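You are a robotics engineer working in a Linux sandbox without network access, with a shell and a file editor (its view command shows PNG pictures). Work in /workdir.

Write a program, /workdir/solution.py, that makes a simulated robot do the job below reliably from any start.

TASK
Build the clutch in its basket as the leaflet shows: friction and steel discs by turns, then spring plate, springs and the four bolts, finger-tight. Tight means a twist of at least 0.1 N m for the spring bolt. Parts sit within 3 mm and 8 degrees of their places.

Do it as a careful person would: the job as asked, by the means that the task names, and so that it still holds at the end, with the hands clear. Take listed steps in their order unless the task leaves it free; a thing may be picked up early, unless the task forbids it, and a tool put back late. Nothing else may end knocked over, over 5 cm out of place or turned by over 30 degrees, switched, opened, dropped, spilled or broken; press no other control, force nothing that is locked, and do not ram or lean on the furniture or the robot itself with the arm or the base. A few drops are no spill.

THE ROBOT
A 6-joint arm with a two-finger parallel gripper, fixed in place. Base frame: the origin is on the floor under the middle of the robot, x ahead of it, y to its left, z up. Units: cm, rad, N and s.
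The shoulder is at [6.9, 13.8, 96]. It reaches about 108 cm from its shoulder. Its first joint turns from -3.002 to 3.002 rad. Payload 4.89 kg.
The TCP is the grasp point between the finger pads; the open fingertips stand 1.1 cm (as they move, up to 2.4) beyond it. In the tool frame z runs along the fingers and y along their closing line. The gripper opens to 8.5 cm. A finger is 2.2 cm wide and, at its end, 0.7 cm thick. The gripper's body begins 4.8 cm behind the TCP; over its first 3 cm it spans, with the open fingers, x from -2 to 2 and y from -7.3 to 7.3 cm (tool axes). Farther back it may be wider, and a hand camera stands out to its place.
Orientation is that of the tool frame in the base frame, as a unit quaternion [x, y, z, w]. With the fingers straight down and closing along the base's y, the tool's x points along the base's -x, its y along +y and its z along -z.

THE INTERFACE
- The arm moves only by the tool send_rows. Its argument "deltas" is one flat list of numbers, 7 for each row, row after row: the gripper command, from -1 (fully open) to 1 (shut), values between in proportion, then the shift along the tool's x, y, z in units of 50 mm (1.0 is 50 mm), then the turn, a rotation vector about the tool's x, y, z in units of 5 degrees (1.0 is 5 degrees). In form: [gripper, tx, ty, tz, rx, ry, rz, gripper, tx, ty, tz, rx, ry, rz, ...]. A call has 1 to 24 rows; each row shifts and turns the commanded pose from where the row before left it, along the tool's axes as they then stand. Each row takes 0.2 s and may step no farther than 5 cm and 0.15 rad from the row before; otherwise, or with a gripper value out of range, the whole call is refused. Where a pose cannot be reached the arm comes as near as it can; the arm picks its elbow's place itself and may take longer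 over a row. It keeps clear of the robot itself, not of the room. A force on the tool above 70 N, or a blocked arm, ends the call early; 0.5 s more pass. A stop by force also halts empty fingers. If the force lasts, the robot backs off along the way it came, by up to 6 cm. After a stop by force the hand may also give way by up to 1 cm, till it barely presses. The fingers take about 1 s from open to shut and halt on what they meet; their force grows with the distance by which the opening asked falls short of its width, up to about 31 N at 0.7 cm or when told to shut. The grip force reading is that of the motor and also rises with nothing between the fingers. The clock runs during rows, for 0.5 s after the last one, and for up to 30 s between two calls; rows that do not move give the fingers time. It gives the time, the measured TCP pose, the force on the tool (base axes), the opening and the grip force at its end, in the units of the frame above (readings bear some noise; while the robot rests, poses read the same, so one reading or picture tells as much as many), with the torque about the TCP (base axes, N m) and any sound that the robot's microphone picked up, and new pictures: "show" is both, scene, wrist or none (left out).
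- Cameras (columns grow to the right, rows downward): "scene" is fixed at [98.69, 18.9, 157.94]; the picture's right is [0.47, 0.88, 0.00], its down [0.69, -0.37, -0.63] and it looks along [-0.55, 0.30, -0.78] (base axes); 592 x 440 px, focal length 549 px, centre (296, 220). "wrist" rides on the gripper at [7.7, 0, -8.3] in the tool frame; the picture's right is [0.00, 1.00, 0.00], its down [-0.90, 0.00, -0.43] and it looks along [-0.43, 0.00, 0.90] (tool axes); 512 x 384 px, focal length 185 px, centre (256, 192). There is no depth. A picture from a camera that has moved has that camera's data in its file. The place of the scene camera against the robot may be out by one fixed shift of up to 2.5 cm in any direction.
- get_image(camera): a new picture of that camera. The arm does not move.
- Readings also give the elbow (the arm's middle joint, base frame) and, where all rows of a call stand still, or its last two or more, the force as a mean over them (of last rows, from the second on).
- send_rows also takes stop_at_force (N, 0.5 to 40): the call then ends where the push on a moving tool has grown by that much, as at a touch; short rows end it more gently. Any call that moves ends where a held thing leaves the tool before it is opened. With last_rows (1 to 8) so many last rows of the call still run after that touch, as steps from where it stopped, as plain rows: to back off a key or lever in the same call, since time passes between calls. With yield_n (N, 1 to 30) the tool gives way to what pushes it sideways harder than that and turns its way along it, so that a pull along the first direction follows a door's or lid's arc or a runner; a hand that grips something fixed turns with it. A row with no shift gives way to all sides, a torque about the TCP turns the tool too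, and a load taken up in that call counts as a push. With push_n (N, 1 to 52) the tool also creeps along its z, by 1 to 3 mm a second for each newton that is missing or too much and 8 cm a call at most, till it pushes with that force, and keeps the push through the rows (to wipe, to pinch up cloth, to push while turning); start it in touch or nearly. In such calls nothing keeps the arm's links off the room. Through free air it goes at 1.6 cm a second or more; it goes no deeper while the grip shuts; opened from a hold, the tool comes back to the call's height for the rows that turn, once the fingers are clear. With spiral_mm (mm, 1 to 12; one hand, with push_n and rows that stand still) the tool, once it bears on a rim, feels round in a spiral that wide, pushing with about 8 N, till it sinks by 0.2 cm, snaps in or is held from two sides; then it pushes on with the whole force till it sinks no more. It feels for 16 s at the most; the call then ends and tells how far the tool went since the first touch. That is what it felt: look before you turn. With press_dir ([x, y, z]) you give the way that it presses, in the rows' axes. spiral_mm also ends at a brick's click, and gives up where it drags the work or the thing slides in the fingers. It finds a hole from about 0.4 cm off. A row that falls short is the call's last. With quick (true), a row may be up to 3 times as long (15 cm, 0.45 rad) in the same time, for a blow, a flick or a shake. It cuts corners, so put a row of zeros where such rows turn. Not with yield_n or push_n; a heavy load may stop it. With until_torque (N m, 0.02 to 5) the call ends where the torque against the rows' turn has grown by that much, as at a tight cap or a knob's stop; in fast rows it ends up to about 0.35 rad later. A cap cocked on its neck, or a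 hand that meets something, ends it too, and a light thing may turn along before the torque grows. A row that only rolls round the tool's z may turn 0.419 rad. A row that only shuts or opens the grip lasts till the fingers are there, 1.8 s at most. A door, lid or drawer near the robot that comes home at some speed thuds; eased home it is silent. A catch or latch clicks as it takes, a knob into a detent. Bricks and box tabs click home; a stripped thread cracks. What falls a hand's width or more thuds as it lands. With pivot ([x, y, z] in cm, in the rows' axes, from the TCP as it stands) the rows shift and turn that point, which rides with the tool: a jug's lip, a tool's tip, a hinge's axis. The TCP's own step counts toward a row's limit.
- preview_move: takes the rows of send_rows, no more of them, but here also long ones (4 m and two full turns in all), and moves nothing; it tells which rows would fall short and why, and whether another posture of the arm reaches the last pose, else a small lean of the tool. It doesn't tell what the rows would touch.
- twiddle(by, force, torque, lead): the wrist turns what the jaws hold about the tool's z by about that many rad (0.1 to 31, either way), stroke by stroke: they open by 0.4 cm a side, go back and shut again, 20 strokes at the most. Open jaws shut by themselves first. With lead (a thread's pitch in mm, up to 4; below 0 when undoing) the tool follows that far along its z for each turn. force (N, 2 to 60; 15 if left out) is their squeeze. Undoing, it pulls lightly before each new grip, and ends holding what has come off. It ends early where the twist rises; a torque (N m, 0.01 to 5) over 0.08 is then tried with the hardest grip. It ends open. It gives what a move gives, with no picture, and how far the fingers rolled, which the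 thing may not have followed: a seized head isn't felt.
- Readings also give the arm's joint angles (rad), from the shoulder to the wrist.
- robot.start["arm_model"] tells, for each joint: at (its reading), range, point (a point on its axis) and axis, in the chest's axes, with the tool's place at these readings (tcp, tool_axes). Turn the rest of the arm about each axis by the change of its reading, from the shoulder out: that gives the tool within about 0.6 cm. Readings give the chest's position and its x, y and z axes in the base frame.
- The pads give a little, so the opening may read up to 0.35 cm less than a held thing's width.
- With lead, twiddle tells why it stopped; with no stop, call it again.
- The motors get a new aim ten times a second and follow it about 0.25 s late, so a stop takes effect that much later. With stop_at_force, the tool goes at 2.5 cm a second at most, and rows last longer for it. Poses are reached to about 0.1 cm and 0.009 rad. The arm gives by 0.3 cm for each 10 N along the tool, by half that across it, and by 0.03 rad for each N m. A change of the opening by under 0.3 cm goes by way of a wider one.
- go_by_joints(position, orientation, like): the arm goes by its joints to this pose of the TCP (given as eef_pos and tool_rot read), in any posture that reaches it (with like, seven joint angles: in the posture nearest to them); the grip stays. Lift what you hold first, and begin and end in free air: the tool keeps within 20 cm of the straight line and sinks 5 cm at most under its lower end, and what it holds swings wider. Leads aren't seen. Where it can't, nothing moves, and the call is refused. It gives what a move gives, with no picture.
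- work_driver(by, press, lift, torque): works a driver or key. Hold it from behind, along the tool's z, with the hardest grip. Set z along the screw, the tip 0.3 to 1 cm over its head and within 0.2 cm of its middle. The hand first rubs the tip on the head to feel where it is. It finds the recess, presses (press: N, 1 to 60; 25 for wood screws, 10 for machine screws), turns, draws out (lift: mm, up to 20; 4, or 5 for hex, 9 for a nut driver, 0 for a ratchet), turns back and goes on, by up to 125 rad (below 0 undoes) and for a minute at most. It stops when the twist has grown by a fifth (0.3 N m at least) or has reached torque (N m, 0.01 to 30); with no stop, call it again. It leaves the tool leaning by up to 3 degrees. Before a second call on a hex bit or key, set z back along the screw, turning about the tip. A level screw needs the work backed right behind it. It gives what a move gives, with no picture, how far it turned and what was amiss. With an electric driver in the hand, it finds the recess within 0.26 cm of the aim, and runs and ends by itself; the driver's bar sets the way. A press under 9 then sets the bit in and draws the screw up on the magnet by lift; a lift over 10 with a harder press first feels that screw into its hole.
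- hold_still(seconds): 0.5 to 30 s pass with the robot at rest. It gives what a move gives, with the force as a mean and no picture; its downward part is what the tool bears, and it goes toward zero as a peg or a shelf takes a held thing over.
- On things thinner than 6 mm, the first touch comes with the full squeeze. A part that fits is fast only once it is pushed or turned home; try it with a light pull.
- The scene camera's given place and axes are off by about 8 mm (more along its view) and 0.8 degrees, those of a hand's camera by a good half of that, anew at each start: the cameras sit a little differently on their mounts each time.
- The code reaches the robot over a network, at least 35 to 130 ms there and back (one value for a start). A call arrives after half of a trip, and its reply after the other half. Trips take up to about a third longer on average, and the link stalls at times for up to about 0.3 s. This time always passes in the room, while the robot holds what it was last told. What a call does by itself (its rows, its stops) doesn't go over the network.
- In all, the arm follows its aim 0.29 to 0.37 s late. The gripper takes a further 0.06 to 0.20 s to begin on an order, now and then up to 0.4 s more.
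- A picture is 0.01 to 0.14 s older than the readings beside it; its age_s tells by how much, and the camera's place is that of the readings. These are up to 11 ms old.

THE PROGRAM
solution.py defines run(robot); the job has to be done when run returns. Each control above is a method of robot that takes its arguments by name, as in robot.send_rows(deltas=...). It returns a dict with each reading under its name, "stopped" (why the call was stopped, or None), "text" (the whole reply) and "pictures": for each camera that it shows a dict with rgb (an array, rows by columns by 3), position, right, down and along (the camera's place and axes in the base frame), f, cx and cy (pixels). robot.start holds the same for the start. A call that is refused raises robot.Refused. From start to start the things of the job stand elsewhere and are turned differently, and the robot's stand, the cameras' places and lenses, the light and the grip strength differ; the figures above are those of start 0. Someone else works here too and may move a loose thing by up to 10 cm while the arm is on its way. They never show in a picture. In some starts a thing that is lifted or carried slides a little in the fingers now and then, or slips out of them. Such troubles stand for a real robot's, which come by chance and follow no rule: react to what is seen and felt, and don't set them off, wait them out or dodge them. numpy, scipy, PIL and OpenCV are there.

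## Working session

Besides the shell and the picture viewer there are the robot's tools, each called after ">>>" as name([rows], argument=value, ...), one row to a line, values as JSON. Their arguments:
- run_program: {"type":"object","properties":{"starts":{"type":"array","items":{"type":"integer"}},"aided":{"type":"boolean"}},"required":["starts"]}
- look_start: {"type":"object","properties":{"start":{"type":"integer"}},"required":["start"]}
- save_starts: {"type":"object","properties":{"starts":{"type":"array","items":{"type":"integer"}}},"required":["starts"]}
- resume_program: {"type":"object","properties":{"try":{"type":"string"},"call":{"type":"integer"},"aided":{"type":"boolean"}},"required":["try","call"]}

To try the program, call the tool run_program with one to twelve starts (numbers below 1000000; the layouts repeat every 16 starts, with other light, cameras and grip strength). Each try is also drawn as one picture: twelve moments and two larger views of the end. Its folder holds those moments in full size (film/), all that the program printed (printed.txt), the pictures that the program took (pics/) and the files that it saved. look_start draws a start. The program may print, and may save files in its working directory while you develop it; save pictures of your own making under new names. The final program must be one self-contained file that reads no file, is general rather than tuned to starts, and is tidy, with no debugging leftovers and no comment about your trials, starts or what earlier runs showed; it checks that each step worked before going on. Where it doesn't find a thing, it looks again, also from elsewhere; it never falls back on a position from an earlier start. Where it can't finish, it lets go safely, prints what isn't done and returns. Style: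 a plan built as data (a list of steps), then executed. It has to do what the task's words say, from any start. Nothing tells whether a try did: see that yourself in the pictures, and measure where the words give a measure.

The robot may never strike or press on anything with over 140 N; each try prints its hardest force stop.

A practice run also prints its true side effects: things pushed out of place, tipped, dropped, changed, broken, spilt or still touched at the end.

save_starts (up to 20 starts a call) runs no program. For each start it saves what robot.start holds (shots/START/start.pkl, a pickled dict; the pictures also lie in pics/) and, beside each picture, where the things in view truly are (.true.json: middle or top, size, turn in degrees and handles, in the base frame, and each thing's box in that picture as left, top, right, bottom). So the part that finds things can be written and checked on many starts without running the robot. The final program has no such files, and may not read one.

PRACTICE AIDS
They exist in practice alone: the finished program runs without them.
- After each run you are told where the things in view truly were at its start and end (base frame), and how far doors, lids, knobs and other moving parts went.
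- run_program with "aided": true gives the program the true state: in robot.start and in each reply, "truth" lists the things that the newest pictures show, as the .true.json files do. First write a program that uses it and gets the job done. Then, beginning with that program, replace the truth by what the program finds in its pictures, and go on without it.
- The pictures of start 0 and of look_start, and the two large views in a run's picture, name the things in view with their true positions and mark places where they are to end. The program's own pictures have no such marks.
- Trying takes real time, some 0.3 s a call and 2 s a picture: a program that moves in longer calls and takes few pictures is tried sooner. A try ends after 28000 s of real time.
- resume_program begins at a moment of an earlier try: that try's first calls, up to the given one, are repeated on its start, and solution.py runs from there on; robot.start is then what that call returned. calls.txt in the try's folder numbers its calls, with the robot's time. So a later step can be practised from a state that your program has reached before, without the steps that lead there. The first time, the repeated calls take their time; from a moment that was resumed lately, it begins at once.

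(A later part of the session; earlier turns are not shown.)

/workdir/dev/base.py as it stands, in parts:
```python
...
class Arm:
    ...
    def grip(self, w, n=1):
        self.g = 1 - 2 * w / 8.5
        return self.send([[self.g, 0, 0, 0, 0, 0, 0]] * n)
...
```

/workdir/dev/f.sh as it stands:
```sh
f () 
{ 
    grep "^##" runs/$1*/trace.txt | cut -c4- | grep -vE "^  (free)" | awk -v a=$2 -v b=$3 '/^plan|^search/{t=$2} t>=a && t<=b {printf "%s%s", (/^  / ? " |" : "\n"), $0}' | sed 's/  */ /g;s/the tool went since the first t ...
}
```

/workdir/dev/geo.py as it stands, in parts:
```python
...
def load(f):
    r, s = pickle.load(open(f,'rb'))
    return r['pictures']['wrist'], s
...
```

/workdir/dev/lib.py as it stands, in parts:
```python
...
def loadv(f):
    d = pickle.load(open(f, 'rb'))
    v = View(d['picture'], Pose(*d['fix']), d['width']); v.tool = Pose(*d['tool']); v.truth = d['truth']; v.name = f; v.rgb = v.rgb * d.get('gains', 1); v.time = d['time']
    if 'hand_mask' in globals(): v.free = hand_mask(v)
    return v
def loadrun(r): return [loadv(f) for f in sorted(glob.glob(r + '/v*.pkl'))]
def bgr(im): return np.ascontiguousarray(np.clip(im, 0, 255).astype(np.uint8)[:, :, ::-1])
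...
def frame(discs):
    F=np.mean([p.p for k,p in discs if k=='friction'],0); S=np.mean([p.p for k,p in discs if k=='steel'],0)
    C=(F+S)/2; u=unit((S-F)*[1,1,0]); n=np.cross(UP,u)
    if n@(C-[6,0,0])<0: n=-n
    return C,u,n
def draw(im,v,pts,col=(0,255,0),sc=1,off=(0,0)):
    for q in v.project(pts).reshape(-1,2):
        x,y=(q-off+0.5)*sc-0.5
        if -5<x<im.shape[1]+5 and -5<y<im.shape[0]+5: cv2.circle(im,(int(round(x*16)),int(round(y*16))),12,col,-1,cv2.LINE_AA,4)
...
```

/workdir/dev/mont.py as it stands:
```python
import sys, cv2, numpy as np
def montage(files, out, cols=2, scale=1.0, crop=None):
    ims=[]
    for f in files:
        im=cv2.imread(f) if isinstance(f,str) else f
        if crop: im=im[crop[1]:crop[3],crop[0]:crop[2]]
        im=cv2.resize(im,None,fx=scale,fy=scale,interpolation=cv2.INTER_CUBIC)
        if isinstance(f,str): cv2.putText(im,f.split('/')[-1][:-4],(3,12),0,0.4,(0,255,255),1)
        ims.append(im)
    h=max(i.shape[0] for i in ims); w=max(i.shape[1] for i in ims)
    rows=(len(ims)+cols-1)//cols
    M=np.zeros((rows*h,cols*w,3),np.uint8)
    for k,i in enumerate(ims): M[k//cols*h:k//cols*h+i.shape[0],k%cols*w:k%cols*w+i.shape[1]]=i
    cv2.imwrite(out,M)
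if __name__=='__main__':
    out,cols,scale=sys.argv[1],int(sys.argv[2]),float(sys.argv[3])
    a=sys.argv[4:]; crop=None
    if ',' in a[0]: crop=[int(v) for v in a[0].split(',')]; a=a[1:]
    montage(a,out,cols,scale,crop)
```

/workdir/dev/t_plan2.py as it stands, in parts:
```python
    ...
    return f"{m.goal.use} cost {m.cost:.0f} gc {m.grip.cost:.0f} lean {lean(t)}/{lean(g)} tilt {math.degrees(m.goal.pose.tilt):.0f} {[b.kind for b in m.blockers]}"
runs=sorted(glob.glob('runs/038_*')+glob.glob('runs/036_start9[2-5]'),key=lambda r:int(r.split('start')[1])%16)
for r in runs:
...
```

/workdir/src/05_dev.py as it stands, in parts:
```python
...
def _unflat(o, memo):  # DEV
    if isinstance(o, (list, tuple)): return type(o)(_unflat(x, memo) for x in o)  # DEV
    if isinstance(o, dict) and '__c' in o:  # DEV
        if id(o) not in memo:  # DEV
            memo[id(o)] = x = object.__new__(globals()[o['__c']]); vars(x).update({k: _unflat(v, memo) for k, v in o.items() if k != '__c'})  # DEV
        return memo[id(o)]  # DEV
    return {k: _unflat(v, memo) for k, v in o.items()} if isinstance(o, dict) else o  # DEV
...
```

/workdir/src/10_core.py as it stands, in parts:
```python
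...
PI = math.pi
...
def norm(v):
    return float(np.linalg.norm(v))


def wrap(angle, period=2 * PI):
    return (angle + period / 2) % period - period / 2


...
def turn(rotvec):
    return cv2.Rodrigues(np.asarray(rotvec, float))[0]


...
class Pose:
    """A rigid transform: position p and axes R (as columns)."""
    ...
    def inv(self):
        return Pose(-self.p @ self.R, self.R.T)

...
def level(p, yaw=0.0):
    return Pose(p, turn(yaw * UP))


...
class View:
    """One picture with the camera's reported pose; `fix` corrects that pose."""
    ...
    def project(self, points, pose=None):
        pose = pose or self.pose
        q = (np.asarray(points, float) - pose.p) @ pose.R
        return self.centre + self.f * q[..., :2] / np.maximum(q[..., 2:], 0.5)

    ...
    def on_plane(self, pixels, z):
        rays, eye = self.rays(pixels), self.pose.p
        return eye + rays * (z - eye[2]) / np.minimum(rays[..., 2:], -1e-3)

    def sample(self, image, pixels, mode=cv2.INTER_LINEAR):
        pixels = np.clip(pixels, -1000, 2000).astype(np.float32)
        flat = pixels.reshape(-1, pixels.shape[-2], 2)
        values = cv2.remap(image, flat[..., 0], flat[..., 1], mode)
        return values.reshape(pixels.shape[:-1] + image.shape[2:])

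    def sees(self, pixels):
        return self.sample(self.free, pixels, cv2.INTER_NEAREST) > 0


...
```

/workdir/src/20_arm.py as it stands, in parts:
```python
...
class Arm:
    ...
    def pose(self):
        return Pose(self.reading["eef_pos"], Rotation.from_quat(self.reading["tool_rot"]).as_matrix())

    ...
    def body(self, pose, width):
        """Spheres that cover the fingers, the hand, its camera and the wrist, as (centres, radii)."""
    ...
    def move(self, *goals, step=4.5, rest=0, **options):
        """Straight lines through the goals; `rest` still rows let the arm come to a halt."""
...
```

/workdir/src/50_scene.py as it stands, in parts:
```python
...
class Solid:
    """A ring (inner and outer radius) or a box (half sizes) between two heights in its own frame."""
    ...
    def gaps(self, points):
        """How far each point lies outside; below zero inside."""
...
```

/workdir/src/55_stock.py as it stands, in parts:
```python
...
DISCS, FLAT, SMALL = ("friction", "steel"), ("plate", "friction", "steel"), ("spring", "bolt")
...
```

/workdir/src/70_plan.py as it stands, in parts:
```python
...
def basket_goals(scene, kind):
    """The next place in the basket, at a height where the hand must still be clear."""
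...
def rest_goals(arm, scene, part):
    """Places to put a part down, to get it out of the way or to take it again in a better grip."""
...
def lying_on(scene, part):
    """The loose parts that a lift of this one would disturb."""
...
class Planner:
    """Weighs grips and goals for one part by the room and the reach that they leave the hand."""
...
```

>>> run_program(starts=[120,124,127,129,133,134,135,137])

```text
start 120: the program ran to its end; ended at 1436 s after 397 calls; force stops 0; side effects: none; picture: runs/045_start120/film.png
truly, at the start (base frame, cm): friction disc middle [19.5, 48.3, 75.5], turned -2.0 degrees; toothed steel disc middle [58.1, 48.6, 75.5], turned 8.0 degrees; friction disc middle [5.1, 48.7, 75.5], turned 20.0 degrees; toothed steel disc middle [72.5, 48.7, 75.5], turned 22.0 degrees; friction disc middle [19.9, 62.7, 75.5], turned 42.0 degrees; toothed steel disc middle [57.9, 63.0, 75.5], turned 36.0 degrees; friction disc middle [5.5, 63.1, 75.5], turned 64.0 degrees; spring plate middle [75.1, 65.3, 76.4], turned -91.0 degrees; clutch spring middle [24.6, 53.3, 75.8], turned 24.0 degrees; clutch spring middle [33.3, 56.8, 77.2], turned -145.0 degrees; clutch spring middle [40.3, 53.9, 74.8], turned 179.0 degrees; clutch spring middle [51.6, 56.2, 75.8], turned -96.0 degrees; spring bolt middle [32.7, 41.8, 75.8], turned -1.0 degrees; spring bolt middle [37.3, 41.7, 75.8], turned -1.0 degrees; spring bolt middle [41.9, 41.6, 75.8], turned -1.0 degrees; spring bolt middle [46.5, 41.5, 75.8], turned -1.0 degrees
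truly, at the end (base frame, cm): friction disc middle [38.1, 63.0, 79.0], turned -60.0 degrees; spring plate middle [38.0, 63.0, 80.2], turned -90.0 degrees; clutch spring middle [36.3, 61.2, 80.9], turned -26.0 degrees; clutch spring middle [39.9, 64.8, 80.9], turned -150.0 degrees; clutch spring middle [39.8, 61.2, 80.9], turned 27.0 degrees; clutch spring middle [36.1, 64.8, 80.9], turned -46.0 degrees; spring bolt middle [36.2, 61.1, 82.1], turned -6.0 degrees; spring bolt middle [39.9, 64.8, 82.2], turned 28.0 degrees; spring bolt middle [36.2, 64.8, 82.2], turned -12.0 degrees; spring bolt middle [39.9, 61.1, 82.2], turned -7.0 degrees; clutch leaflet middle [35.8, 86.0, 87.3], turned -11.0 degrees; bolt holder middle [39.6, 44.3, 75.4], turned -1.0 degrees; disc board middle [65.2, 55.9, 74.7], turned 1.0 degrees; disc board middle [12.5, 55.7, 74.7], turned -2.0 degrees
friction disc (layer 3): the arm was stopped: stopped in row 3: the held thing left the tool; the commanded pose is now the measured one
The clutch is built.

start 124: the program ran to its end; ended at 1417 s after 385 calls; force stops 0; side effects: none; picture: runs/045_start124/film.png
truly, at the start (base frame, cm): friction disc middle [23.8, 56.0, 75.5], turned 4.0 degrees; toothed steel disc middle [61.3, 57.8, 75.5], turned 7.0 degrees; friction disc middle [9.5, 55.0, 75.5], turned 26.0 degrees; toothed steel disc middle [75.7, 57.8, 75.5], turned 21.0 degrees; friction disc middle [22.9, 70.3, 75.5], turned 48.0 degrees; toothed steel disc middle [61.3, 72.2, 75.5], turned 35.0 degrees; friction disc middle [8.5, 69.4, 75.5], turned 70.0 degrees; spring plate middle [65.2, 75.8, 76.6], turned 62.0 degrees; clutch spring middle [29.6, 53.1, 75.8], turned -48.0 degrees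; clutch spring middle [40.9, 62.9, 75.2], turned 85.0 degrees; clutch spring middle [45.3, 57.9, 77.1], turned 0.0 degrees; clutch spring middle [55.7, 54.8, 75.8], turned -156.0 degrees; spring bolt middle [43.8, 46.7, 75.1], turned 0.0 degrees; spring bolt middle [38.6, 48.5, 75.1], turned -83.0 degrees; spring bolt middle [49.3, 46.9, 75.1], turned -152.0 degrees; spring bolt middle [58.8, 47.6, 75.1], turned -87.0 degrees
truly, at the end (base frame, cm): friction disc middle [43.0, 73.1, 79.0], turned 180.0 degrees; friction disc middle [43.0, 72.9, 78.5], turned -60.0 degrees; spring plate middle [43.1, 73.0, 80.2], turned 89.0 degrees; clutch spring middle [44.9, 71.1, 80.9], turned 12.0 degrees; clutch spring middle [44.9, 74.8, 80.9], turned 41.0 degrees; clutch spring middle [41.1, 74.9, 80.9], turned 41.0 degrees; clutch spring middle [41.2, 71.1, 80.9], turned 156.0 degrees; spring bolt middle [41.2, 74.8, 82.2], turned -10.0 degrees; spring bolt middle [44.9, 74.8, 82.2], turned -89.0 degrees; spring bolt middle [41.2, 71.1, 82.1], turned 171.0 degrees; spring bolt middle [44.9, 71.1, 82.2], turned -88.0 degrees; clutch leaflet middle [39.5, 97.8, 87.3], turned -2.0 degrees; bolt holder middle [43.0, 55.5, 75.4], turned 0.0 degrees; disc board middle [68.5, 65.0, 74.7], turned 0.0 degrees; disc board middle [16.2, 62.7, 74.7], turned 4.0 degrees
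The clutch is built.

start 127: the program ran to its end; ended at 1514 s after 445 calls; force stops 0; side effects: none; picture: runs/045_start127/film.png
truly, at the start (base frame, cm): friction disc middle [22.7, 49.1, 75.5], turned 1.0 degrees; toothed steel disc middle [62.6, 47.2, 75.5], turned 8.0 degrees; friction disc middle [8.3, 48.8, 75.5], turned 23.0 degrees; toothed steel disc middle [77.0, 47.5, 75.5], turned 22.0 degrees; friction disc middle [22.4, 63.5, 75.5], turned 45.0 degrees; toothed steel disc middle [62.3, 61.6, 75.5], turned 36.0 degrees; friction disc middle [8.0, 63.2, 75.5], turned 67.0 degrees; spring plate middle [79.6, 58.6, 76.4], turned 148.0 degrees; clutch spring middle [38.6, 52.5, 74.8], turned 1.0 degrees; clutch spring middle [40.7, 47.9, 77.1], turned 0.0 degrees; clutch spring middle [47.5, 52.6, 75.2], turned -150.0 degrees; clutch spring middle [52.9, 53.2, 75.2], turned -153.0 degrees; spring bolt middle [36.1, 42.9, 75.8], turned 0.0 degrees; spring bolt middle [40.7, 42.9, 75.8], turned 0.0 degrees; spring bolt middle [34.9, 37.9, 75.1], turned -111.0 degrees; spring bolt middle [49.9, 42.9, 75.8], turned 0.0 degrees
truly, at the end (base frame, cm): friction disc middle [43.1, 63.0, 79.0], turned -60.0 degrees; spring plate middle [43.1, 63.0, 80.2], turned -180.0 degrees; clutch spring middle [44.8, 61.2, 80.9], turned -117.0 degrees; clutch spring middle [41.3, 61.1, 80.9], turned -40.0 degrees; clutch spring middle [44.9, 64.9, 80.9], turned 171.0 degrees; clutch spring middle [41.2, 64.7, 80.9], turned -110.0 degrees; spring bolt middle [41.2, 61.1, 82.1], turned -42.0 degrees; spring bolt middle [44.9, 64.8, 82.2], turned 4.0 degrees; spring bolt middle [44.9, 61.1, 82.2], turned -110.0 degrees; spring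 bolt middle [41.2, 64.8, 82.2], turned 3.0 degrees; clutch leaflet middle [53.1, 85.8, 87.3], turned 3.0 degrees; bolt holder middle [43.2, 45.5, 75.4], turned 0.0 degrees; disc board middle [69.7, 54.5, 74.7], turned 1.0 degrees; disc board middle [15.4, 56.2, 74.7], turned 1.0 degrees
steel disc (layer 4): the arm was stopped: stopped in row 8: the held thing left the tool; the commanded pose is now the measured one
The clutch is built.

start 129: the program ran to its end; ended at 1473 s after 393 calls; force stops 0; side effects: none; picture: runs/045_start129/film.png
truly, at the start (base frame, cm): friction disc middle [44.8, 33.9, 75.5], turned -45.0 degrees; toothed steel disc middle [71.9, 4.9, 75.5], turned -36.0 degrees; friction disc middle [34.6, 44.1, 75.5], turned -23.0 degrees; toothed steel disc middle [82.5, -4.9, 75.5], turned -22.0 degrees; friction disc middle [55.0, 44.0, 75.5], turned -1.0 degrees; toothed steel disc middle [81.6, 15.5, 75.5], turned -8.0 degrees; friction disc middle [44.9, 54.2, 75.5], turned 21.0 degrees; spring plate middle [83.8, 6.6, 76.6], turned 97.0 degrees; clutch spring middle [58.3, 32.2, 75.2], turned -13.0 degrees; clutch spring middle [63.1, 25.1, 75.2], turned -11.0 degrees; clutch spring middle [65.8, 22.9, 75.2], turned 50.0 degrees; clutch spring middle [70.9, 23.4, 77.2], turned -115.0 degrees; spring bolt middle [47.5, 18.8, 75.1], turned 122.0 degrees; spring bolt middle [55.6, 19.2, 75.8], turned -45.0 degrees; spring bolt middle [54.3, 12.2, 75.1], turned 4.0 degrees; spring bolt middle [58.5, 10.0, 75.1], turned 175.0 degrees
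truly, at the end (base frame, cm): friction disc middle [71.5, 31.8, 79.0], turned -105.0 degrees; friction disc middle [71.4, 31.8, 77.5], turned 75.0 degrees; friction disc middle [71.4, 31.8, 78.5], turned -165.0 degrees; spring plate middle [71.4, 31.8, 80.2], turned 46.0 degrees; clutch spring middle [71.4, 29.3, 80.9], turned 51.0 degrees; clutch spring middle [68.8, 31.7, 80.9], turned -50.0 degrees; clutch spring middle [71.5, 34.4, 80.9], turned 108.0 degrees; clutch spring middle [74.0, 31.7, 80.9], turned 163.0 degrees; spring bolt middle [71.4, 34.4, 82.2], turned 78.0 degrees; spring bolt middle [68.8, 31.8, 82.1], turned -99.0 degrees; spring bolt middle [71.4, 29.2, 82.2], turned 84.0 degrees; spring bolt middle [74.0, 31.8, 82.2], turned 166.0 degrees; clutch leaflet middle [90.8, 46.5, 87.3], turned -44.0 degrees; bolt holder middle [59.1, 19.4, 75.4], turned -45.0 degrees; disc board middle [82.0, 5.2, 74.7], turned -43.0 degrees; disc board middle [44.8, 44.1, 74.7], turned -45.0 degrees
The clutch is built.

start 133: the program ran to its end; ended at 1438 s after 405 calls; force stops 0; side effects: none; picture: runs/045_start133/film.png
truly, at the start (base frame, cm): friction disc middle [23.8, 58.9, 75.5], turned -1.0 degrees; toothed steel disc middle [62.6, 58.2, 75.5], turned 7.0 degrees; friction disc middle [9.4, 59.1, 75.5], turned 21.0 degrees; toothed steel disc middle [76.9, 57.9, 75.5], turned 20.0 degrees; friction disc middle [24.0, 73.3, 75.5], turned 43.0 degrees; toothed steel disc middle [62.8, 72.7, 75.5], turned 29.0 degrees; friction disc middle [9.6, 73.5, 75.5], turned 65.0 degrees; spring plate middle [64.3, 63.0, 76.6], turned 17.0 degrees; clutch spring middle [26.9, 58.5, 76.6], turned -130.0 degrees; clutch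 spring middle [40.6, 60.4, 77.1], turned 7.0 degrees; clutch spring middle [47.5, 63.8, 77.1], turned -38.0 degrees; clutch spring middle [51.5, 60.6, 77.1], turned -39.0 degrees; spring bolt middle [37.3, 48.5, 75.1], turned -146.0 degrees; spring bolt middle [41.6, 52.6, 75.8], turned -44.0 degrees; spring bolt middle [43.7, 47.3, 75.1], turned -23.0 degrees; spring bolt middle [51.8, 49.3, 75.0], turned 140.0 degrees
truly, at the end (base frame, cm): friction disc middle [43.1, 73.0, 79.0], turned -60.0 degrees; friction disc middle [43.1, 73.0, 77.5], turned 120.0 degrees; spring plate middle [43.1, 73.0, 80.2], turned 0.0 degrees; clutch spring middle [44.8, 71.2, 80.9], turned -89.0 degrees; clutch spring middle [41.2, 74.9, 80.9], turned 49.0 degrees; clutch spring middle [44.9, 74.7, 80.9], turned -81.0 degrees; clutch spring middle [41.3, 71.1, 80.9], turned -117.0 degrees; spring bolt middle [41.2, 74.8, 82.2], turned -150.0 degrees; spring bolt middle [44.9, 74.8, 82.2], turned -31.0 degrees; spring bolt middle [41.2, 71.1, 82.1], turned -64.0 degrees; spring bolt middle [44.9, 71.1, 82.2], turned 135.0 degrees; clutch leaflet middle [29.8, 94.8, 87.3], turned 0.0 degrees; bolt holder middle [43.0, 58.4, 75.4], turned 7.0 degrees; disc board middle [69.8, 65.2, 74.7], turned -1.0 degrees; disc board middle [16.7, 66.2, 74.7], turned -1.0 degrees
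The clutch is built.

start 134: the program ran to its end; ended at 1359 s after 379 calls; force stops 0; side effects: none; picture: runs/045_start134/film.png
truly, at the start (base frame, cm): friction disc middle [18.1, 64.7, 75.5], turned -1.0 degrees; toothed steel disc middle [57.7, 64.2, 75.5], turned 5.0 degrees; friction disc middle [3.7, 65.0, 75.5], turned 21.0 degrees; toothed steel disc middle [72.0, 63.6, 75.5], turned 19.0 degrees; friction disc middle [18.4, 79.1, 75.5], turned 43.0 degrees; toothed steel disc middle [58.2, 78.6, 75.5], turned 33.0 degrees; friction disc middle [4.0, 79.4, 75.5], turned 65.0 degrees; spring plate middle [68.8, 82.7, 76.3], turned 74.0 degrees; clutch spring middle [32.3, 66.4, 75.2], turned 110.0 degrees; clutch spring middle [35.7, 62.9, 77.1], turned 0.0 degrees; clutch spring middle [43.2, 67.9, 75.2], turned -57.0 degrees; clutch spring middle [44.9, 59.5, 77.1], turned -24.0 degrees; spring bolt middle [29.7, 54.0, 75.1], turned 119.0 degrees; spring bolt middle [35.7, 57.9, 75.8], turned 0.0 degrees; spring bolt middle [36.2, 52.2, 75.1], turned 166.0 degrees; spring bolt middle [47.9, 53.1, 75.1], turned 2.0 degrees
truly, at the end (base frame, cm): friction disc middle [37.9, 78.0, 79.0], turned -60.0 degrees; friction disc middle [38.1, 78.0, 77.5], turned 120.0 degrees; friction disc middle [38.1, 77.9, 78.5], turned 60.0 degrees; spring plate middle [38.1, 78.0, 80.2], turned 89.0 degrees; clutch spring middle [36.2, 79.9, 80.9], turned 147.0 degrees; clutch spring middle [36.2, 76.2, 80.9], turned -45.0 degrees; clutch spring middle [39.9, 79.9, 80.9], turned -97.0 degrees; clutch spring middle [39.9, 76.2, 80.9], turned 27.0 degrees; spring bolt middle [36.2, 79.8, 82.2], turned 98.0 degrees; spring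 bolt middle [39.9, 79.8, 82.2], turned 6.0 degrees; spring bolt middle [36.2, 76.1, 82.1], turned 171.0 degrees; spring bolt middle [39.9, 76.1, 82.2], turned 1.0 degrees; clutch leaflet middle [30.4, 102.7, 87.3], turned -3.0 degrees; bolt holder middle [38.0, 60.5, 75.4], turned 0.0 degrees; disc board middle [65.1, 71.1, 74.7], turned -2.0 degrees; disc board middle [11.1, 72.0, 74.7], turned -1.0 degrees
friction disc (layer 1): the friction disc sits askew in the fingers
The clutch is built.

start 135: the program ran to its end; ended at 1478 s after 455 calls; force stops 0; side effects: none; picture: runs/045_start135/film.png
truly, at the start (base frame, cm): friction disc middle [18.1, 61.1, 75.5], turned 1.0 degrees; toothed steel disc middle [57.7, 61.1, 75.5], turned 10.0 degrees; friction disc middle [3.7, 60.8, 75.5], turned 23.0 degrees; toothed steel disc middle [72.1, 61.9, 75.5], turned 24.0 degrees; friction disc middle [17.8, 75.5, 75.5], turned 45.0 degrees; toothed steel disc middle [56.9, 75.5, 75.5], turned 38.0 degrees; friction disc middle [3.4, 75.2, 75.5], turned 67.0 degrees; spring plate middle [65.3, 73.6, 76.6], turned -14.0 degrees; clutch spring middle [22.0, 59.4, 76.9], turned 6.0 degrees; clutch spring middle [38.3, 68.0, 75.2], turned -94.0 degrees; clutch spring middle [41.9, 69.0, 74.8], turned 178.0 degrees; clutch spring middle [48.1, 71.4, 74.8], turned -93.0 degrees; spring bolt middle [31.1, 52.3, 75.1], turned 126.0 degrees; spring bolt middle [35.7, 57.9, 75.8], turned 0.0 degrees; spring bolt middle [35.5, 53.6, 75.1], turned -46.0 degrees; spring bolt middle [44.9, 57.9, 75.8], turned 0.0 degrees
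truly, at the end (base frame, cm): friction disc middle [38.0, 78.0, 79.0], turned 180.0 degrees; friction disc middle [38.1, 78.0, 78.5], turned -60.0 degrees; spring plate middle [38.1, 78.0, 80.2], turned -1.0 degrees; clutch spring middle [36.2, 79.7, 80.9], turned 57.0 degrees; clutch spring middle [40.0, 79.8, 80.9], turned -135.0 degrees; clutch spring middle [36.3, 76.1, 80.9], turned -97.0 degrees; clutch spring middle [39.8, 76.1, 80.9], turned 140.0 degrees; spring bolt middle [39.9, 76.1, 82.2], turned 123.0 degrees; spring bolt middle [39.9, 79.8, 82.2], turned 6.0 degrees; spring bolt middle [36.2, 76.1, 82.1], turned -63.0 degrees; spring bolt middle [36.2, 79.8, 82.2], turned 7.0 degrees; clutch leaflet middle [45.5, 99.1, 87.3], turned 5.0 degrees; bolt holder middle [38.0, 60.5, 75.4], turned 0.0 degrees; disc board middle [64.5, 68.7, 74.7], turned 3.0 degrees; disc board middle [10.7, 68.1, 74.7], turned 1.0 degrees
steel disc (layer 4): the arm was stopped: stopped in row 12: the held thing left the tool; the commanded pose is now the measured one
The clutch is built.

start 137: the program ran to its end; ended at 1366 s after 404 calls; force stops 0; side effects: none; picture: runs/045_start137/film.png
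truly, at the start (base frame, cm): friction disc middle [17.4, 54.9, 75.5], turned -1.0 degrees; toothed steel disc middle [58.1, 53.6, 75.5], turned 10.0 degrees; friction disc middle [3.0, 55.2, 75.5], turned 21.0 degrees; toothed steel disc middle [72.5, 54.3, 75.5], turned 24.0 degrees; friction disc middle [17.7, 69.3, 75.5], turned 43.0 degrees; toothed steel disc middle [56.7, 67.8, 75.5], turned 42.0 degrees; friction disc middle [3.3, 69.6, 75.5], turned 65.0 degrees; spring plate middle [62.8, 68.2, 76.5], turned -81.0 degrees; clutch spring middle [32.1, 56.4, 75.2], turned -33.0 degrees; clutch spring middle [35.7, 52.9, 77.1], turned 0.0 degrees; clutch spring middle [40.8, 58.8, 75.2], turned -8.0 degrees; clutch spring middle [52.1, 59.1, 75.8], turned -71.0 degrees; spring bolt middle [33.5, 43.5, 75.1], turned -46.0 degrees; spring bolt middle [35.7, 47.9, 75.8], turned 0.0 degrees; spring bolt middle [40.3, 47.9, 75.8], turned 0.0 degrees; spring bolt middle [46.4, 43.5, 75.1], turned 29.0 degrees
truly, at the end (base frame, cm): friction disc middle [38.0, 68.0, 79.0], turned -60.0 degrees; spring plate middle [38.0, 68.0, 80.2], turned -90.0 degrees; clutch spring middle [36.2, 69.7, 80.9], turned -8.0 degrees; clutch spring middle [36.2, 66.1, 80.9], turned -44.0 degrees; clutch spring middle [39.9, 69.9, 80.9], turned -56.0 degrees; clutch spring middle [40.0, 66.1, 80.9], turned -22.0 degrees; spring bolt middle [36.2, 66.1, 82.1], turned -83.0 degrees; spring bolt middle [39.9, 69.8, 82.2], turned 4.0 degrees; spring bolt middle [36.2, 69.8, 82.2], turned 5.0 degrees; spring bolt middle [39.9, 66.1, 82.2], turned 31.0 degrees; clutch leaflet middle [44.1, 91.7, 87.3], turned 9.0 degrees; bolt holder middle [38.1, 50.5, 75.4], turned 0.0 degrees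; disc board middle [64.9, 61.2, 74.7], turned 3.0 degrees; disc board middle [10.3, 62.2, 74.7], turned -1.0 degrees
spring 1: the fingers met something above the spring
spring 1: the spring is not where it was
The clutch is built.
```

```bash
cd /workdir && grep -c detour runs/045_*/trace.txt | tr '\n' ' '; grep -h "!!" runs/045_*/trace.txt; grep -h "  tight" runs/045_*/trace.txt | awk '{print $3"/"$4}' | sort | tr '\n' ' '; echo
cat > dev/t_leaf.py <<'E'
exec(open('dev/lib.py').read())
L={120:(35.8,86.0,-11),124:(39.5,97.8,-2),127:(53.1,85.8,3),129:(90.8,46.5,-44),133:(29.8,94.8,0),134:(30.4,102.7,-3),135:(45.5,99.1,5),137:(44.1,91.7,9)}
for s,(x,y,a) in L.items():
    r=f'runs/045_start{s}'
    job=_unflat(pickle.load(open(sorted(glob.glob(r+'/state_*.pkl'))[0],'rb')),{}); sc=job.scene
    leaf=Solid(level([x,y,87.3],math.radians(a))@Pose([0,0,0],turn([-PI/2-0.45,0,0])),21,14.9,-0.2,0.2,box=True)
    post=Solid(sc.frame@Pose([-47.7,15,0]),2,18.4,-20,100,box=True)
    out=[]
    vs=loadrun(r)
    for v in vs:
        p,rad=job.arm.body(v.tool,v.width); out.append([(leaf.gaps(p)-rad).min(),(post.gaps(p)-rad).min(),v.time])
    out=np.array(out); print(s,'leaflet',out[out[:,0].argsort()[:2]][:,[0,2]].round(1).tolist(),'rack',out[out[:,1].argsort()[:2]][:,1:].round(1).tolist())
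    if s==120:
        im=cv2.resize(bgr(vs[0].rgb),None,fx=2,fy=2); t=np.linspace(-1,1,30)
        draw(im,vs[0],leaf.pose(np.vstack([np.c_[21*t,0*t+k*14.9,0*t] for k in(-1,1)]+[np.c_[0*t+21*k,14.9*t,0*t] for k in (-1,1)])),sc=2); cv2.imwrite('m0.png',im)
E
python3 dev/t_leaf.py; . dev/f.sh; f 045_start134 0 120 700;  f 045_start137 330 520 500
```

```text
runs/045_start120/trace.txt:2 runs/045_start124/trace.txt:2 runs/045_start127/trace.txt:3 runs/045_start129/trace.txt:0 runs/045_start133/trace.txt:2 runs/045_start134/trace.txt:0 runs/045_start135/trace.txt:0 runs/045_start137/trace.txt:0 0.17/0.11 0.175/0.14 0.175/0.16 0.18/-0.0 0.2/0.13 0.205/0.01 0.205/0.12 0.21/0.16 0.215/0.05 0.215/0.05 0.22/0.02 0.22/0.07 0.22/0.08 0.22/0.11 0.23/-0.01 0.23/-0.06 0.23/-0.07 0.23/0.07 0.23/0.13 0.23/0.15 0.23/0.16 0.23/0.17 0.235/0.09 0.24/0.05 0.245/0.08 0.245/0.1 0.255/0.18 0.26/-0.03 0.26/0.15 0.275/0.07 0.29/0.16 0.31/0.12 
120 leaflet [[5.8, 75.2], [10.1, 351.1]] rack [[3.8, 316.3], [5.7, 244.4]]
124 leaflet [[7.0, 239.9], [12.7, 278.2]] rack [[3.9, 539.6], [4.8, 200.6]]
127 leaflet [[9.5, 78.2], [10.7, 520.0]] rack [[2.1, 336.6], [4.1, 257.7]]
129 leaflet [[11.9, 696.7], [12.3, 420.3]] rack [[3.1, 286.9], [3.2, 188.8]]
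133 leaflet [[4.9, 355.6], [9.9, 945.1]] rack [[3.1, 319.4], [5.5, 248.5]]
134 leaflet [[11.6, 367.1], [12.3, 948.4]] rack [[2.2, 331.9], [4.4, 254.9]]
135 leaflet [[9.1, 521.3], [9.1, 862.5]] rack [[2.9, 275.1], [3.3, 489.2]]
137 leaflet [[9.9, 212.2], [11.0, 459.7]] rack [[1.5, 266.4], [3.2, 176.1]]

basket [38.02 78.1 74.03] 0.01 0.86 bench 74.04 fix [-0.09 -0.06 -0.03]
stock {'friction': 4, 'steel': 2, 'plate': 1, 'spring': 4, 'bolt': 4}
plan 23.2 friction [-19.7 1.1 1.7] basket 2.2 w 1.95 | refit friction [0.03 0.03 0. ] tilt 0 0.0 share 0.77 0.64
plan 39.9 friction [-19.6 1.1 1.7] basket 2.2 w 1.95 | took [ 0.05 0.11 -0.07] 1.97 | in hand [-0.04 0.35 -0.18] [ 3.2 -0.2 13.3] 0.64 1.97
trouble: the friction disc sits askew in the fingers | looks 0.0 94
search 88.2 {'friction': 4, 'steel': 3, 'plate': 1, 'spring': 4, 'bolt': 4} []
plan 88.2 friction [-19.8 1.2 1.7] basket 1.5 w 1.95 | refit friction [0.01 0.01 0. ] tilt 0 0.0 share 0.82 0.89
plan 103.3 friction [-19.8 1.2 1.7] basket 1.5 w 1.95 | took [ 0.07 -0.07 -0.04] 1.95 | in hand [-0.02 0.25 -0.03] [-0.1 -0.1 -1.3] 0.92 1.95 | looks 0.77 94 | stack -0.2

plan 335.2 spring [ 2.8 -9.2 1.2] basket 0.1 w 1.65 | refit spring [ 0. -0. 0.01] tilt 0 0.0 share 0.82 0.95
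plan 342.7 spring [ 2.8 -9.2 1.3] basket 0.3 w 1.65
trouble: the fingers met something above the spring
plan 351.6 spring [ 2.8 -9.2 1.3] basket 1.5 w 1.65 | refit spring [-2.22 0.1 -2.12] tilt 0 69.1 share 0.09 0.22
trouble: the spring is not where it was | looks 0.0 97
search 385.5 {'friction': 0, 'steel': 0, 'plate': 0, 'spring': 4, 'bolt': 4} []
plan 385.5 spring [-0.5 -9.7 1.3] basket 0.1 w 1.65 | refit spring [-0.02 -0. -0. ] tilt 0 0.0 share 0.79 0.98
plan 399.0 spring [-0.6 -9.7 1.2] basket 0.1 w 1.65 | took [ 0.1 -0.01 -0.08] 1.69 | in hand [-0.07 0. -0. ] [0. 0. 0.] 0.61 1.69 | lowered 2.39 [0.5, -0.8, 0.4] | press {} [] | lowered 1.91 [-1.5, 2.1, 1.3] | press {'sp': 3} [': [-0.09, 0.17, -0.01]'] | lowered 0.01 [1.3, -0.2, 0.0] | looks 1.0 97
plan 423.2 spring [ -5.9 -11.6 1.3] basket 1.4 w 1.65 | refit spring [-0.01 -0.03 -0.01] tilt 0 0.0 share 0.68 0.64
plan 431.6 spring [ -5.9 -11.6 1.3] basket 3.4 w 1.65 | took [-0.01 0.05 0. ] 1.7 | in hand [ 0.08 -0. -0. ] [0. 0. 0.] 0.6 1.7 | lowered 2.4 [-0.1, 0.2, -0.2] | press {} [] | lowered 1.93 [-0.3, -1.2, -0.9] | press {'sp': 3} [': [-0.03, -0.18, -0.04]'] | lowered -0.03 [-1.2, 0.7, 1.0] | looks 1.0 97
plan 459.7 spring [ -2.3 -15.1 3.2] basket 0.1 w 1.65 | refit spring [-0.04 -0.01 -0.01] tilt 0 0.0 share 0.81 0.97
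plan 467.4 spring [ -2.3 -15.1 3.1] basket 0.1 w 1.65 | took [-0.02 0.01 0. ] 1.7 | in hand [-0.14 -0. -0. ] [0. 0. 0.] 0.92 1.7 | lowered 0.01 [-1.0, -0.1, 0.0] | looks 1.0 97
plan 485.6 spring [14.1 -8.9 1.9] basket 0.1 w 1.65 | refit spring [0.02 0.01 0. ] tilt 0 0.0 share 0.82 1.01
plan 493.0 spring [14.1 -8.8 1.9] basket 0.1 w 1.65 | took [-0.03 -0.04 0.02] 1.71 | in hand [ 0.07 0. -0. ] [ 0. -0. -0.] 0.82 1.71 | lowered 0.0 [0.1, -0.7, 0.5] | looks 1.0 97
plan 511.9 bolt [ -2.3 -20. 1.9] basket 0.2 w 1.33 | refit bolt [-0.05 -0. 0.01] tilt 0 0.0 share 0.83 1.0
plan 520.0 bolt [ -2.3 -20. 1.9] basket 0.1 w 1.33 | took [ 0.05 -0.01 0.02] 1.33 | in hand [ 0.08 0. -0. ] [-0. 0. 0.] 0.65 1.33 | lowered 0.37 [-0.1, -0.3, -0.3] | press {} [] | lowered -0.04 [-3.5, -1.0, 1.5] | tw 598.5 [39.83, 69.81, 85.51] 19.024 7 | tw 660.7 [39.83, 69.82, 85.27] 15.708 6 | tw 689.5 [39.88, 69.77, 85.04] 5.271 3 | snug 21.2 1.34 [-0.02, -0.02, -0.0, 0.05, 0.13, 0.17, 0.18, 0.14] | tight 0.175 0.14 | looks 1.0 97
```

View /workdir/m0.png

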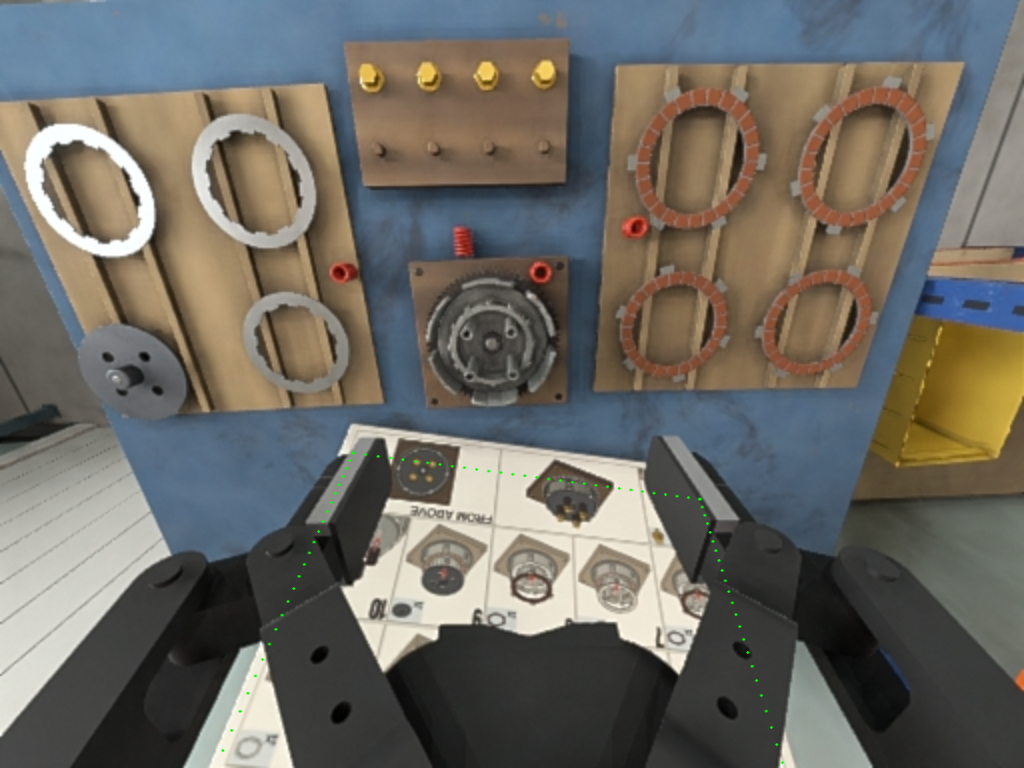

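```bash
cd /workdir && python3 - <<'E'
from PIL import Image
Image.open('runs/045_start120/pics/000_scene.png').crop((280,50,480,270)).resize((1000,1100),Image.LANCZOS).save('m1.png')
E
grep -ho "clutch leaflet[^;]*" -r runs/*/printed.txt | head -3; python3 -c "
import json
for s in range(16):
    for c in ('scene','wrist'):
        d=json.load(open(f'/workdir/shots/{s}/pics/000_{c}.true.json'))
        if s==0 and c=='scene': print(d.keys(), set(x['name'] for x in d['things']))
        for k,v in d.items():
            if isinstance(v,list):
                for x in v:
                    if 'leaf' in str(x): print(s,x)
"
```

```text
dict_keys(['time_s', 'things']) {'clutch spring', 'spring plate', 'toothed steel disc', 'friction disc', 'spring bolt'}
```

View /workdir/m1.png

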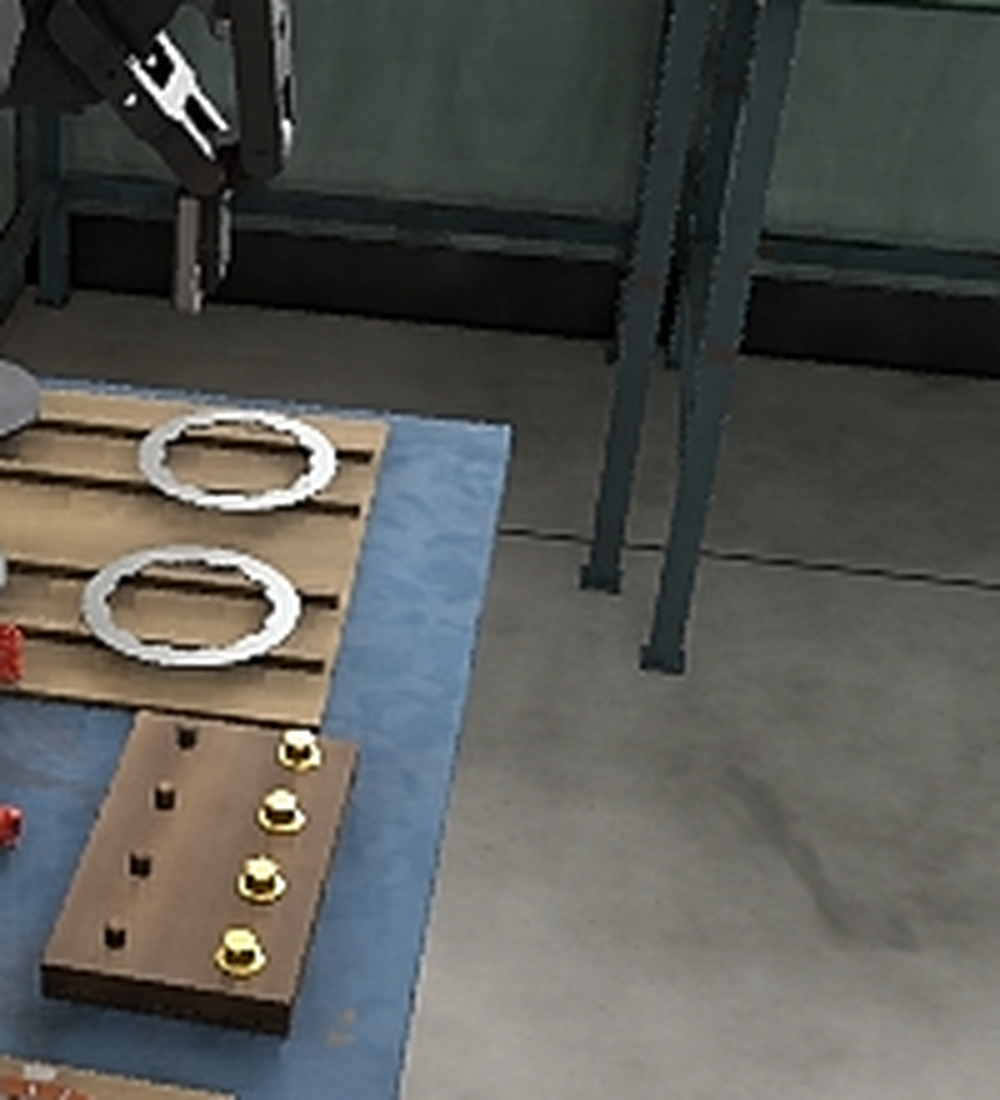

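```bash
cd /workdir && python3 - <<'E'
exec(open('dev/lib.py').read())
from PIL import Image
j=json.load(open('runs/044_start111/pics/305_scene.json')); j['rgb']=np.zeros((440,592,3)); v=View(j)
L=level([53.0,85.8,74],math.radians(3)).inv()
print('bl',L(v.on_plane([357,181.7],74.1)),'br',L(v.on_plane([(530-51)*1.1,275*1.1],74.1)),'tl',L(v.on_plane([426.3,55.7],100.6)))
print('board corner',v.on_plane([(697+300)/3,538/3],74.6), 'true about',[15.3+14.1-0.25,56.2+14.1+0.25])
v=loadv('runs/045_start120/v000.pkl'); L=level([35.8,86,74],math.radians(-11)).inv()
print(L(v.on_plane([353/2,425/2],74.1)),L(v.on_plane([645/2,463/2],74.1)), v.on_plane([353/2,425/2],74.1)-[38,63,74])
E
```

```text
bl [-21.15771737 -10.68023398   0.1       ] br [23.01738641 -6.57963317  0.1       ] tl [-20.52011051   3.84119911  26.6       ]
board corner [29.59398427 69.23777497 74.6       ] true about [29.15, 70.55]
[ 20.84403848 -10.13304444   0.1       ] [-13.01828353 -10.38803961   0.1       ] [16.32759875  9.07589809  0.1       ]
```

```bash
cd /workdir && grep -n "def mosaic" -A14 src/*.py | cut -d- -f3- ; grep -n "def grey_gains" -A12 src/*.py | cut -d- -f3-; cat > dev/t_leaf2.py <<'E'
exec(open('dev/lib.py').read())
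def find_leaflet(scene, views):
    edges = [scene.frame @ level([0, y, 0], yaw) for y in np.arange(9, 18, 0.3) for yaw in np.arange(-0.26, 0.27, 0.02)]
    line = np.array([[[x, y, 0] for x in np.arange(-24, 25, 1.5)] for y in (-0.6, 0.6)])
    points = np.array([edge(line) for edge in edges])
    score = 0
    for view in views:
        pixels = view.project(points)
        light = np.log(view.sample(view.rgb, pixels).min(-1) + 6)
        score = score + (np.clip(light[:, 1] - light[:, 0], -1, 1) * view.sees(pixels).all(1)).sum(1)
    return edges[score.argmax()], score.max(), np.median(score)
runs=sorted(glob.glob('runs/038_*')+glob.glob('runs/036_start9[2-5]')+glob.glob('runs/045_*'),key=lambda r:int(r.split('start')[1])%16)
for r in runs:
    job=_unflat(pickle.load(open(sorted(glob.glob(r+'/state_*.pkl'))[0],'rb')),{}); sc,arm=job.scene,job.arm; s=int(r.split('start')[1])%16
    vs=[loadv(f'{r}/v{k:03d}.pkl') for k in range(8)]
    e,top,med=find_leaflet(sc,vs)
    leaf=Solid(e@Pose([0,0,0],turn([-PI/2-0.49,0,0])),32,30,0,8,box=True); gaps=[]
    for p in list(sc.loose):
        if p.kind in SMALL: sc.loose=[q for q in sc.loose if q.kind in SMALL]
        keep=list(sc.loose)
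        if p.kind=='plate': sc.loose.remove(min((q for q in sc.loose if q.kind=='friction' and not lying_on(sc,q)),key=lambda q:norm(q.pose.p-sc.frame.p)))
        m=Planner(arm,sc,p).move(basket_goals(sc,p.kind)+rest_goals(arm,sc,p)); sc.loose=keep
        if m:
            for nm,t in (('pick',m.tool),('put',m.goal.pose@m.grip.pose)):
                P,rad=arm.body(t,m.grip.opening); g=leaf.gaps(P)-rad; gaps.append((float(g.min().round(1)),p.kind,nm,int(sc.frame.inv()(P[g.argmin()])[0])))
    print(s,(sc.frame.inv()@e).p[1].round(1),round(math.degrees(wrap(e.yaw-sc.frame.yaw))),round(top),round(med),sorted(gaps)[:3])
E
python3 dev/t_leaf2.py
```

```text
src/45_flat.py:21:def mosaic(views, grid, z, feature, steep=4):
    """A feature of the colours, laid on the plane at height z and averaged over the views, favouring steep ones."""
    total, count = 0.0, 1e-3
    for view in views:
        rgb, seen = grid.rectify(view, z, cv2.GaussianBlur(view.rgb, (0, 0), 0.8))
        weight = seen * np.maximum(-unit(grid.points(z) - view.pose.p)[..., 2], 0) ** steep
        total, count = total + weight * feature(sum(chroma(rgb)) / 2), count + weight
    return (total / count).astype(np.float32)


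def correlate(image, grid, *terms):
    """At each cell, a weighted sum of the image's means over sets of offsets."""
    size = int(max(np.abs(offsets[:, :2]).max() for _, offsets in terms) / grid.step) + 1
    kernel = np.zeros((2 * size + 1,) * 2, np.float32)
    for weight, offsets in terms:
src/35_basket.py:49:def grey_gains(views, basket):
    """Gains of red, green and blue that make the basket's bare metal grey."""
    points = basket(np.multiply.outer([1.5, 2.5, 3.5, 4.5], heading(np.arange(36) * PI / 18)) + FLOOR * UP)
    colours = np.vstack([v.sample(v.rgb, v.project(points))[v.sees(v.project(points))] for v in views])
    return np.median(colours[:, 1:2] / np.maximum(colours, 1), 0).astype(np.float32)
0 16.5 -10 101 9 [(6.8, 'plate', 'pick', 31), (11.5, 'friction', 'put', 0), (11.5, 'friction', 'put', 0)]
1 15.0 1 105 10 [(12.8, 'spring', 'put', 0), (12.8, 'spring', 'put', 0), (13.2, 'spring', 'put', 3)]
1 15.0 0 71 4 [(10.4, 'friction', 'put', 0), (10.4, 'friction', 'put', 0), (10.7, 'friction', 'pick', -34)]
2 12.9 2 136 13 [(4.0, 'friction', 'pick', -32), (8.4, 'plate', 'pick', 22), (8.5, 'friction', 'put', 0)]
3 11.4 13 108 6 [(8.7, 'plate', 'put', -20), (8.9, 'friction', 'pick', -31), (10.4, 'spring', 'put', 3)]
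4 15.3 0 109 10 [(6.6, 'plate', 'put', -30), (8.4, 'plate', 'pick', 31), (10.7, 'friction', 'put', 0)]
5 12.3 -1 85 6 [(10.7, 'spring', 'put', 3), (10.7, 'spring', 'put', 3), (10.7, 'spring', 'put', 3)]
5 11.4 0 69 0 [(10.0, 'spring', 'put', 3), (10.0, 'spring', 'put', 3), (10.0, 'spring', 'put', 3)]
6 14.4 -2 80 5 [(6.9, 'plate', 'pick', 29), (12.1, 'spring', 'put', 2), (12.6, 'spring', 'put', 0)]
6 15.0 -2 122 8 [(7.4, 'plate', 'pick', 29), (12.6, 'spring', 'put', 2), (13.1, 'spring', 'put', 3)]
7 11.1 6 86 5 [(10.0, 'spring', 'put', 3), (10.0, 'spring', 'put', 3), (10.2, 'plate', 'put', -18)]
7 11.4 6 88 10 [(10.0, 'spring', 'put', 0), (10.0, 'spring', 'put', 0), (10.7, 'plate', 'put', -22)]
8 12.9 -11 117 5 [(5.2, 'plate', 'pick', 34), (8.3, 'friction', 'put', 0), (8.3, 'friction', 'put', 0)]
8 12.3 -11 113 3 [(4.8, 'plate', 'pick', 34), (7.8, 'friction', 'put', 0), (7.8, 'friction', 'put', 0)]
9 14.1 9 86 12 [(8.4, 'plate', 'put', -18), (9.4, 'friction', 'put', 0), (9.4, 'friction', 'put', 0)]
9 13.5 8 106 11 [(8.2, 'plate', 'put', -18), (8.9, 'friction', 'put', 0), (8.9, 'friction', 'put', 0)]
10 12.0 3 114 4 [(9.0, 'plate', 'pick', 26), (10.7, 'spring', 'put', 3), (10.7, 'spring', 'put', 3)]
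11 15.9 -8 69 9 [(11.0, 'friction', 'put', 0), (11.0, 'friction', 'put', 0), (13.8, 'spring', 'put', 0)]
12 15.6 -2 117 8 [(10.1, 'plate', 'pick', 20), (13.6, 'spring', 'put', 3), (13.6, 'spring', 'put', 3)]
12 15.0 -2 106 4 [(9.6, 'plate', 'pick', 20), (10.4, 'friction', 'put', 0), (10.4, 'friction', 'put', 0)]
13 12.9 -6 111 7 [(2.8, 'plate', 'pick', 28), (8.5, 'friction', 'put', 0), (8.5, 'friction', 'put', 0)]
14 13.8 5 72 13 [(12.3, 'spring', 'put', 3), (12.3, 'spring', 'put', 3), (12.8, 'friction', 'pick', -33)]
15 13.8 3 103 10 [(5.3, 'spring', 'put', 0), (10.7, 'plate', 'put', -18), (12.3, 'spring', 'put', 3)]
15 12.6 3 103 8 [(4.2, 'spring', 'put', 0), (9.6, 'plate', 'put', -18), (11.2, 'spring', 'put', 3)]
```

```bash
cd /workdir && awk '/plan 335.2/{p=1} p{print; n++} n>22{exit}' runs/045_start137/trace.txt | cut -c1-190; python3 - <<'E'
exec(open('dev/lib.py').read())
vs=[v for v in loadrun('runs/045_start137') if 336<v.time<362]
cv2.imwrite('m0.png',np.hstack([bgr(v.rgb) for v in (vs[2],vs[5])])); print([v.time for v in vs])
E
```

```text
## plan 335.2 spring [ 2.8 -9.2  1.2] basket 0.1 w 1.65 lean 0 0 tilt 0 []
send 337.1 [30.88 63.63 84.49] [30.88, 63.59, 84.46] [0.6, -0.2, 0.3] 2.55 2.55  
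picture 43 337.1
send 340.0 [49.89 63.87 82.49] [49.94, 63.83, 82.55] [0.0, 0.0, -0.3] 2.55 2.55  
picture 44 340.0
send 342.7 [40.95 58.78 81.4 ] [41.03, 58.73, 81.39] [0.5, 0.7, -0.1] 2.55 2.55  
picture 45 342.7
##   free 0.3 0.03 0.82
##   refit spring [ 0.   -0.    0.01] tilt 0 0.0 share 0.82 0.95
## plan 342.7 spring [ 2.8 -9.2  1.3] basket 0.3 w 1.65 lean 0 0 tilt 0 []
send 345.3 [40.95 58.77 81.4 ] [40.95, 58.78, 81.33] [-0.1, -0.4, -0.6] 2.9499999999999997 2.96  
settled 0 [ 0.004 -0.007  0.071]
send 347.8 [40.95 58.77 77.67] [40.95, 58.78, 78.27] [-0.6, -0.3, 1.4] 2.9499999999999997 2.99 stopped in row 9: the force on the tool changed by as much as was asked; the commanded pose now
## trouble: the fingers met something above the spring
send 349.1 [40.95 58.78 78.27] [40.95, 58.78, 78.27] [-0.9, 0.9, 0.3] 3.6900000000000004 3.68  
send 350.3 [40.95 58.78 80.27] [40.95, 58.76, 80.27] [-0.3, -0.2, 0.3] 3.6900000000000004 3.68  
send 351.6 [40.95 58.78 87.29] [40.94, 58.76, 87.31] [0.2, 0.5, -0.1] 3.6900000000000004 3.68  
## plan 351.6 spring [ 2.8 -9.2  1.3] basket 1.5 w 1.65 lean 0 0 tilt 0 []
send 354.0 [30.81 60.08 82.49] [30.9, 60.09, 82.48] [0.0, -0.3, 0.2] 2.55 2.6  
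picture 46 354.0
send 356.9 [48.45 67.14 84.49] [48.48, 67.11, 84.42] [-0.9, 0.1, -0.3] 2.55 2.6  
picture 47 356.9
send 359.6 [41.13 58.36 81.4 ] [41.21, 58.28, 81.41] [0.2, -0.1, -0.5] 2.55 2.6  
[337.1, 340.0, 342.7, 354.0, 356.9, 359.6]
```

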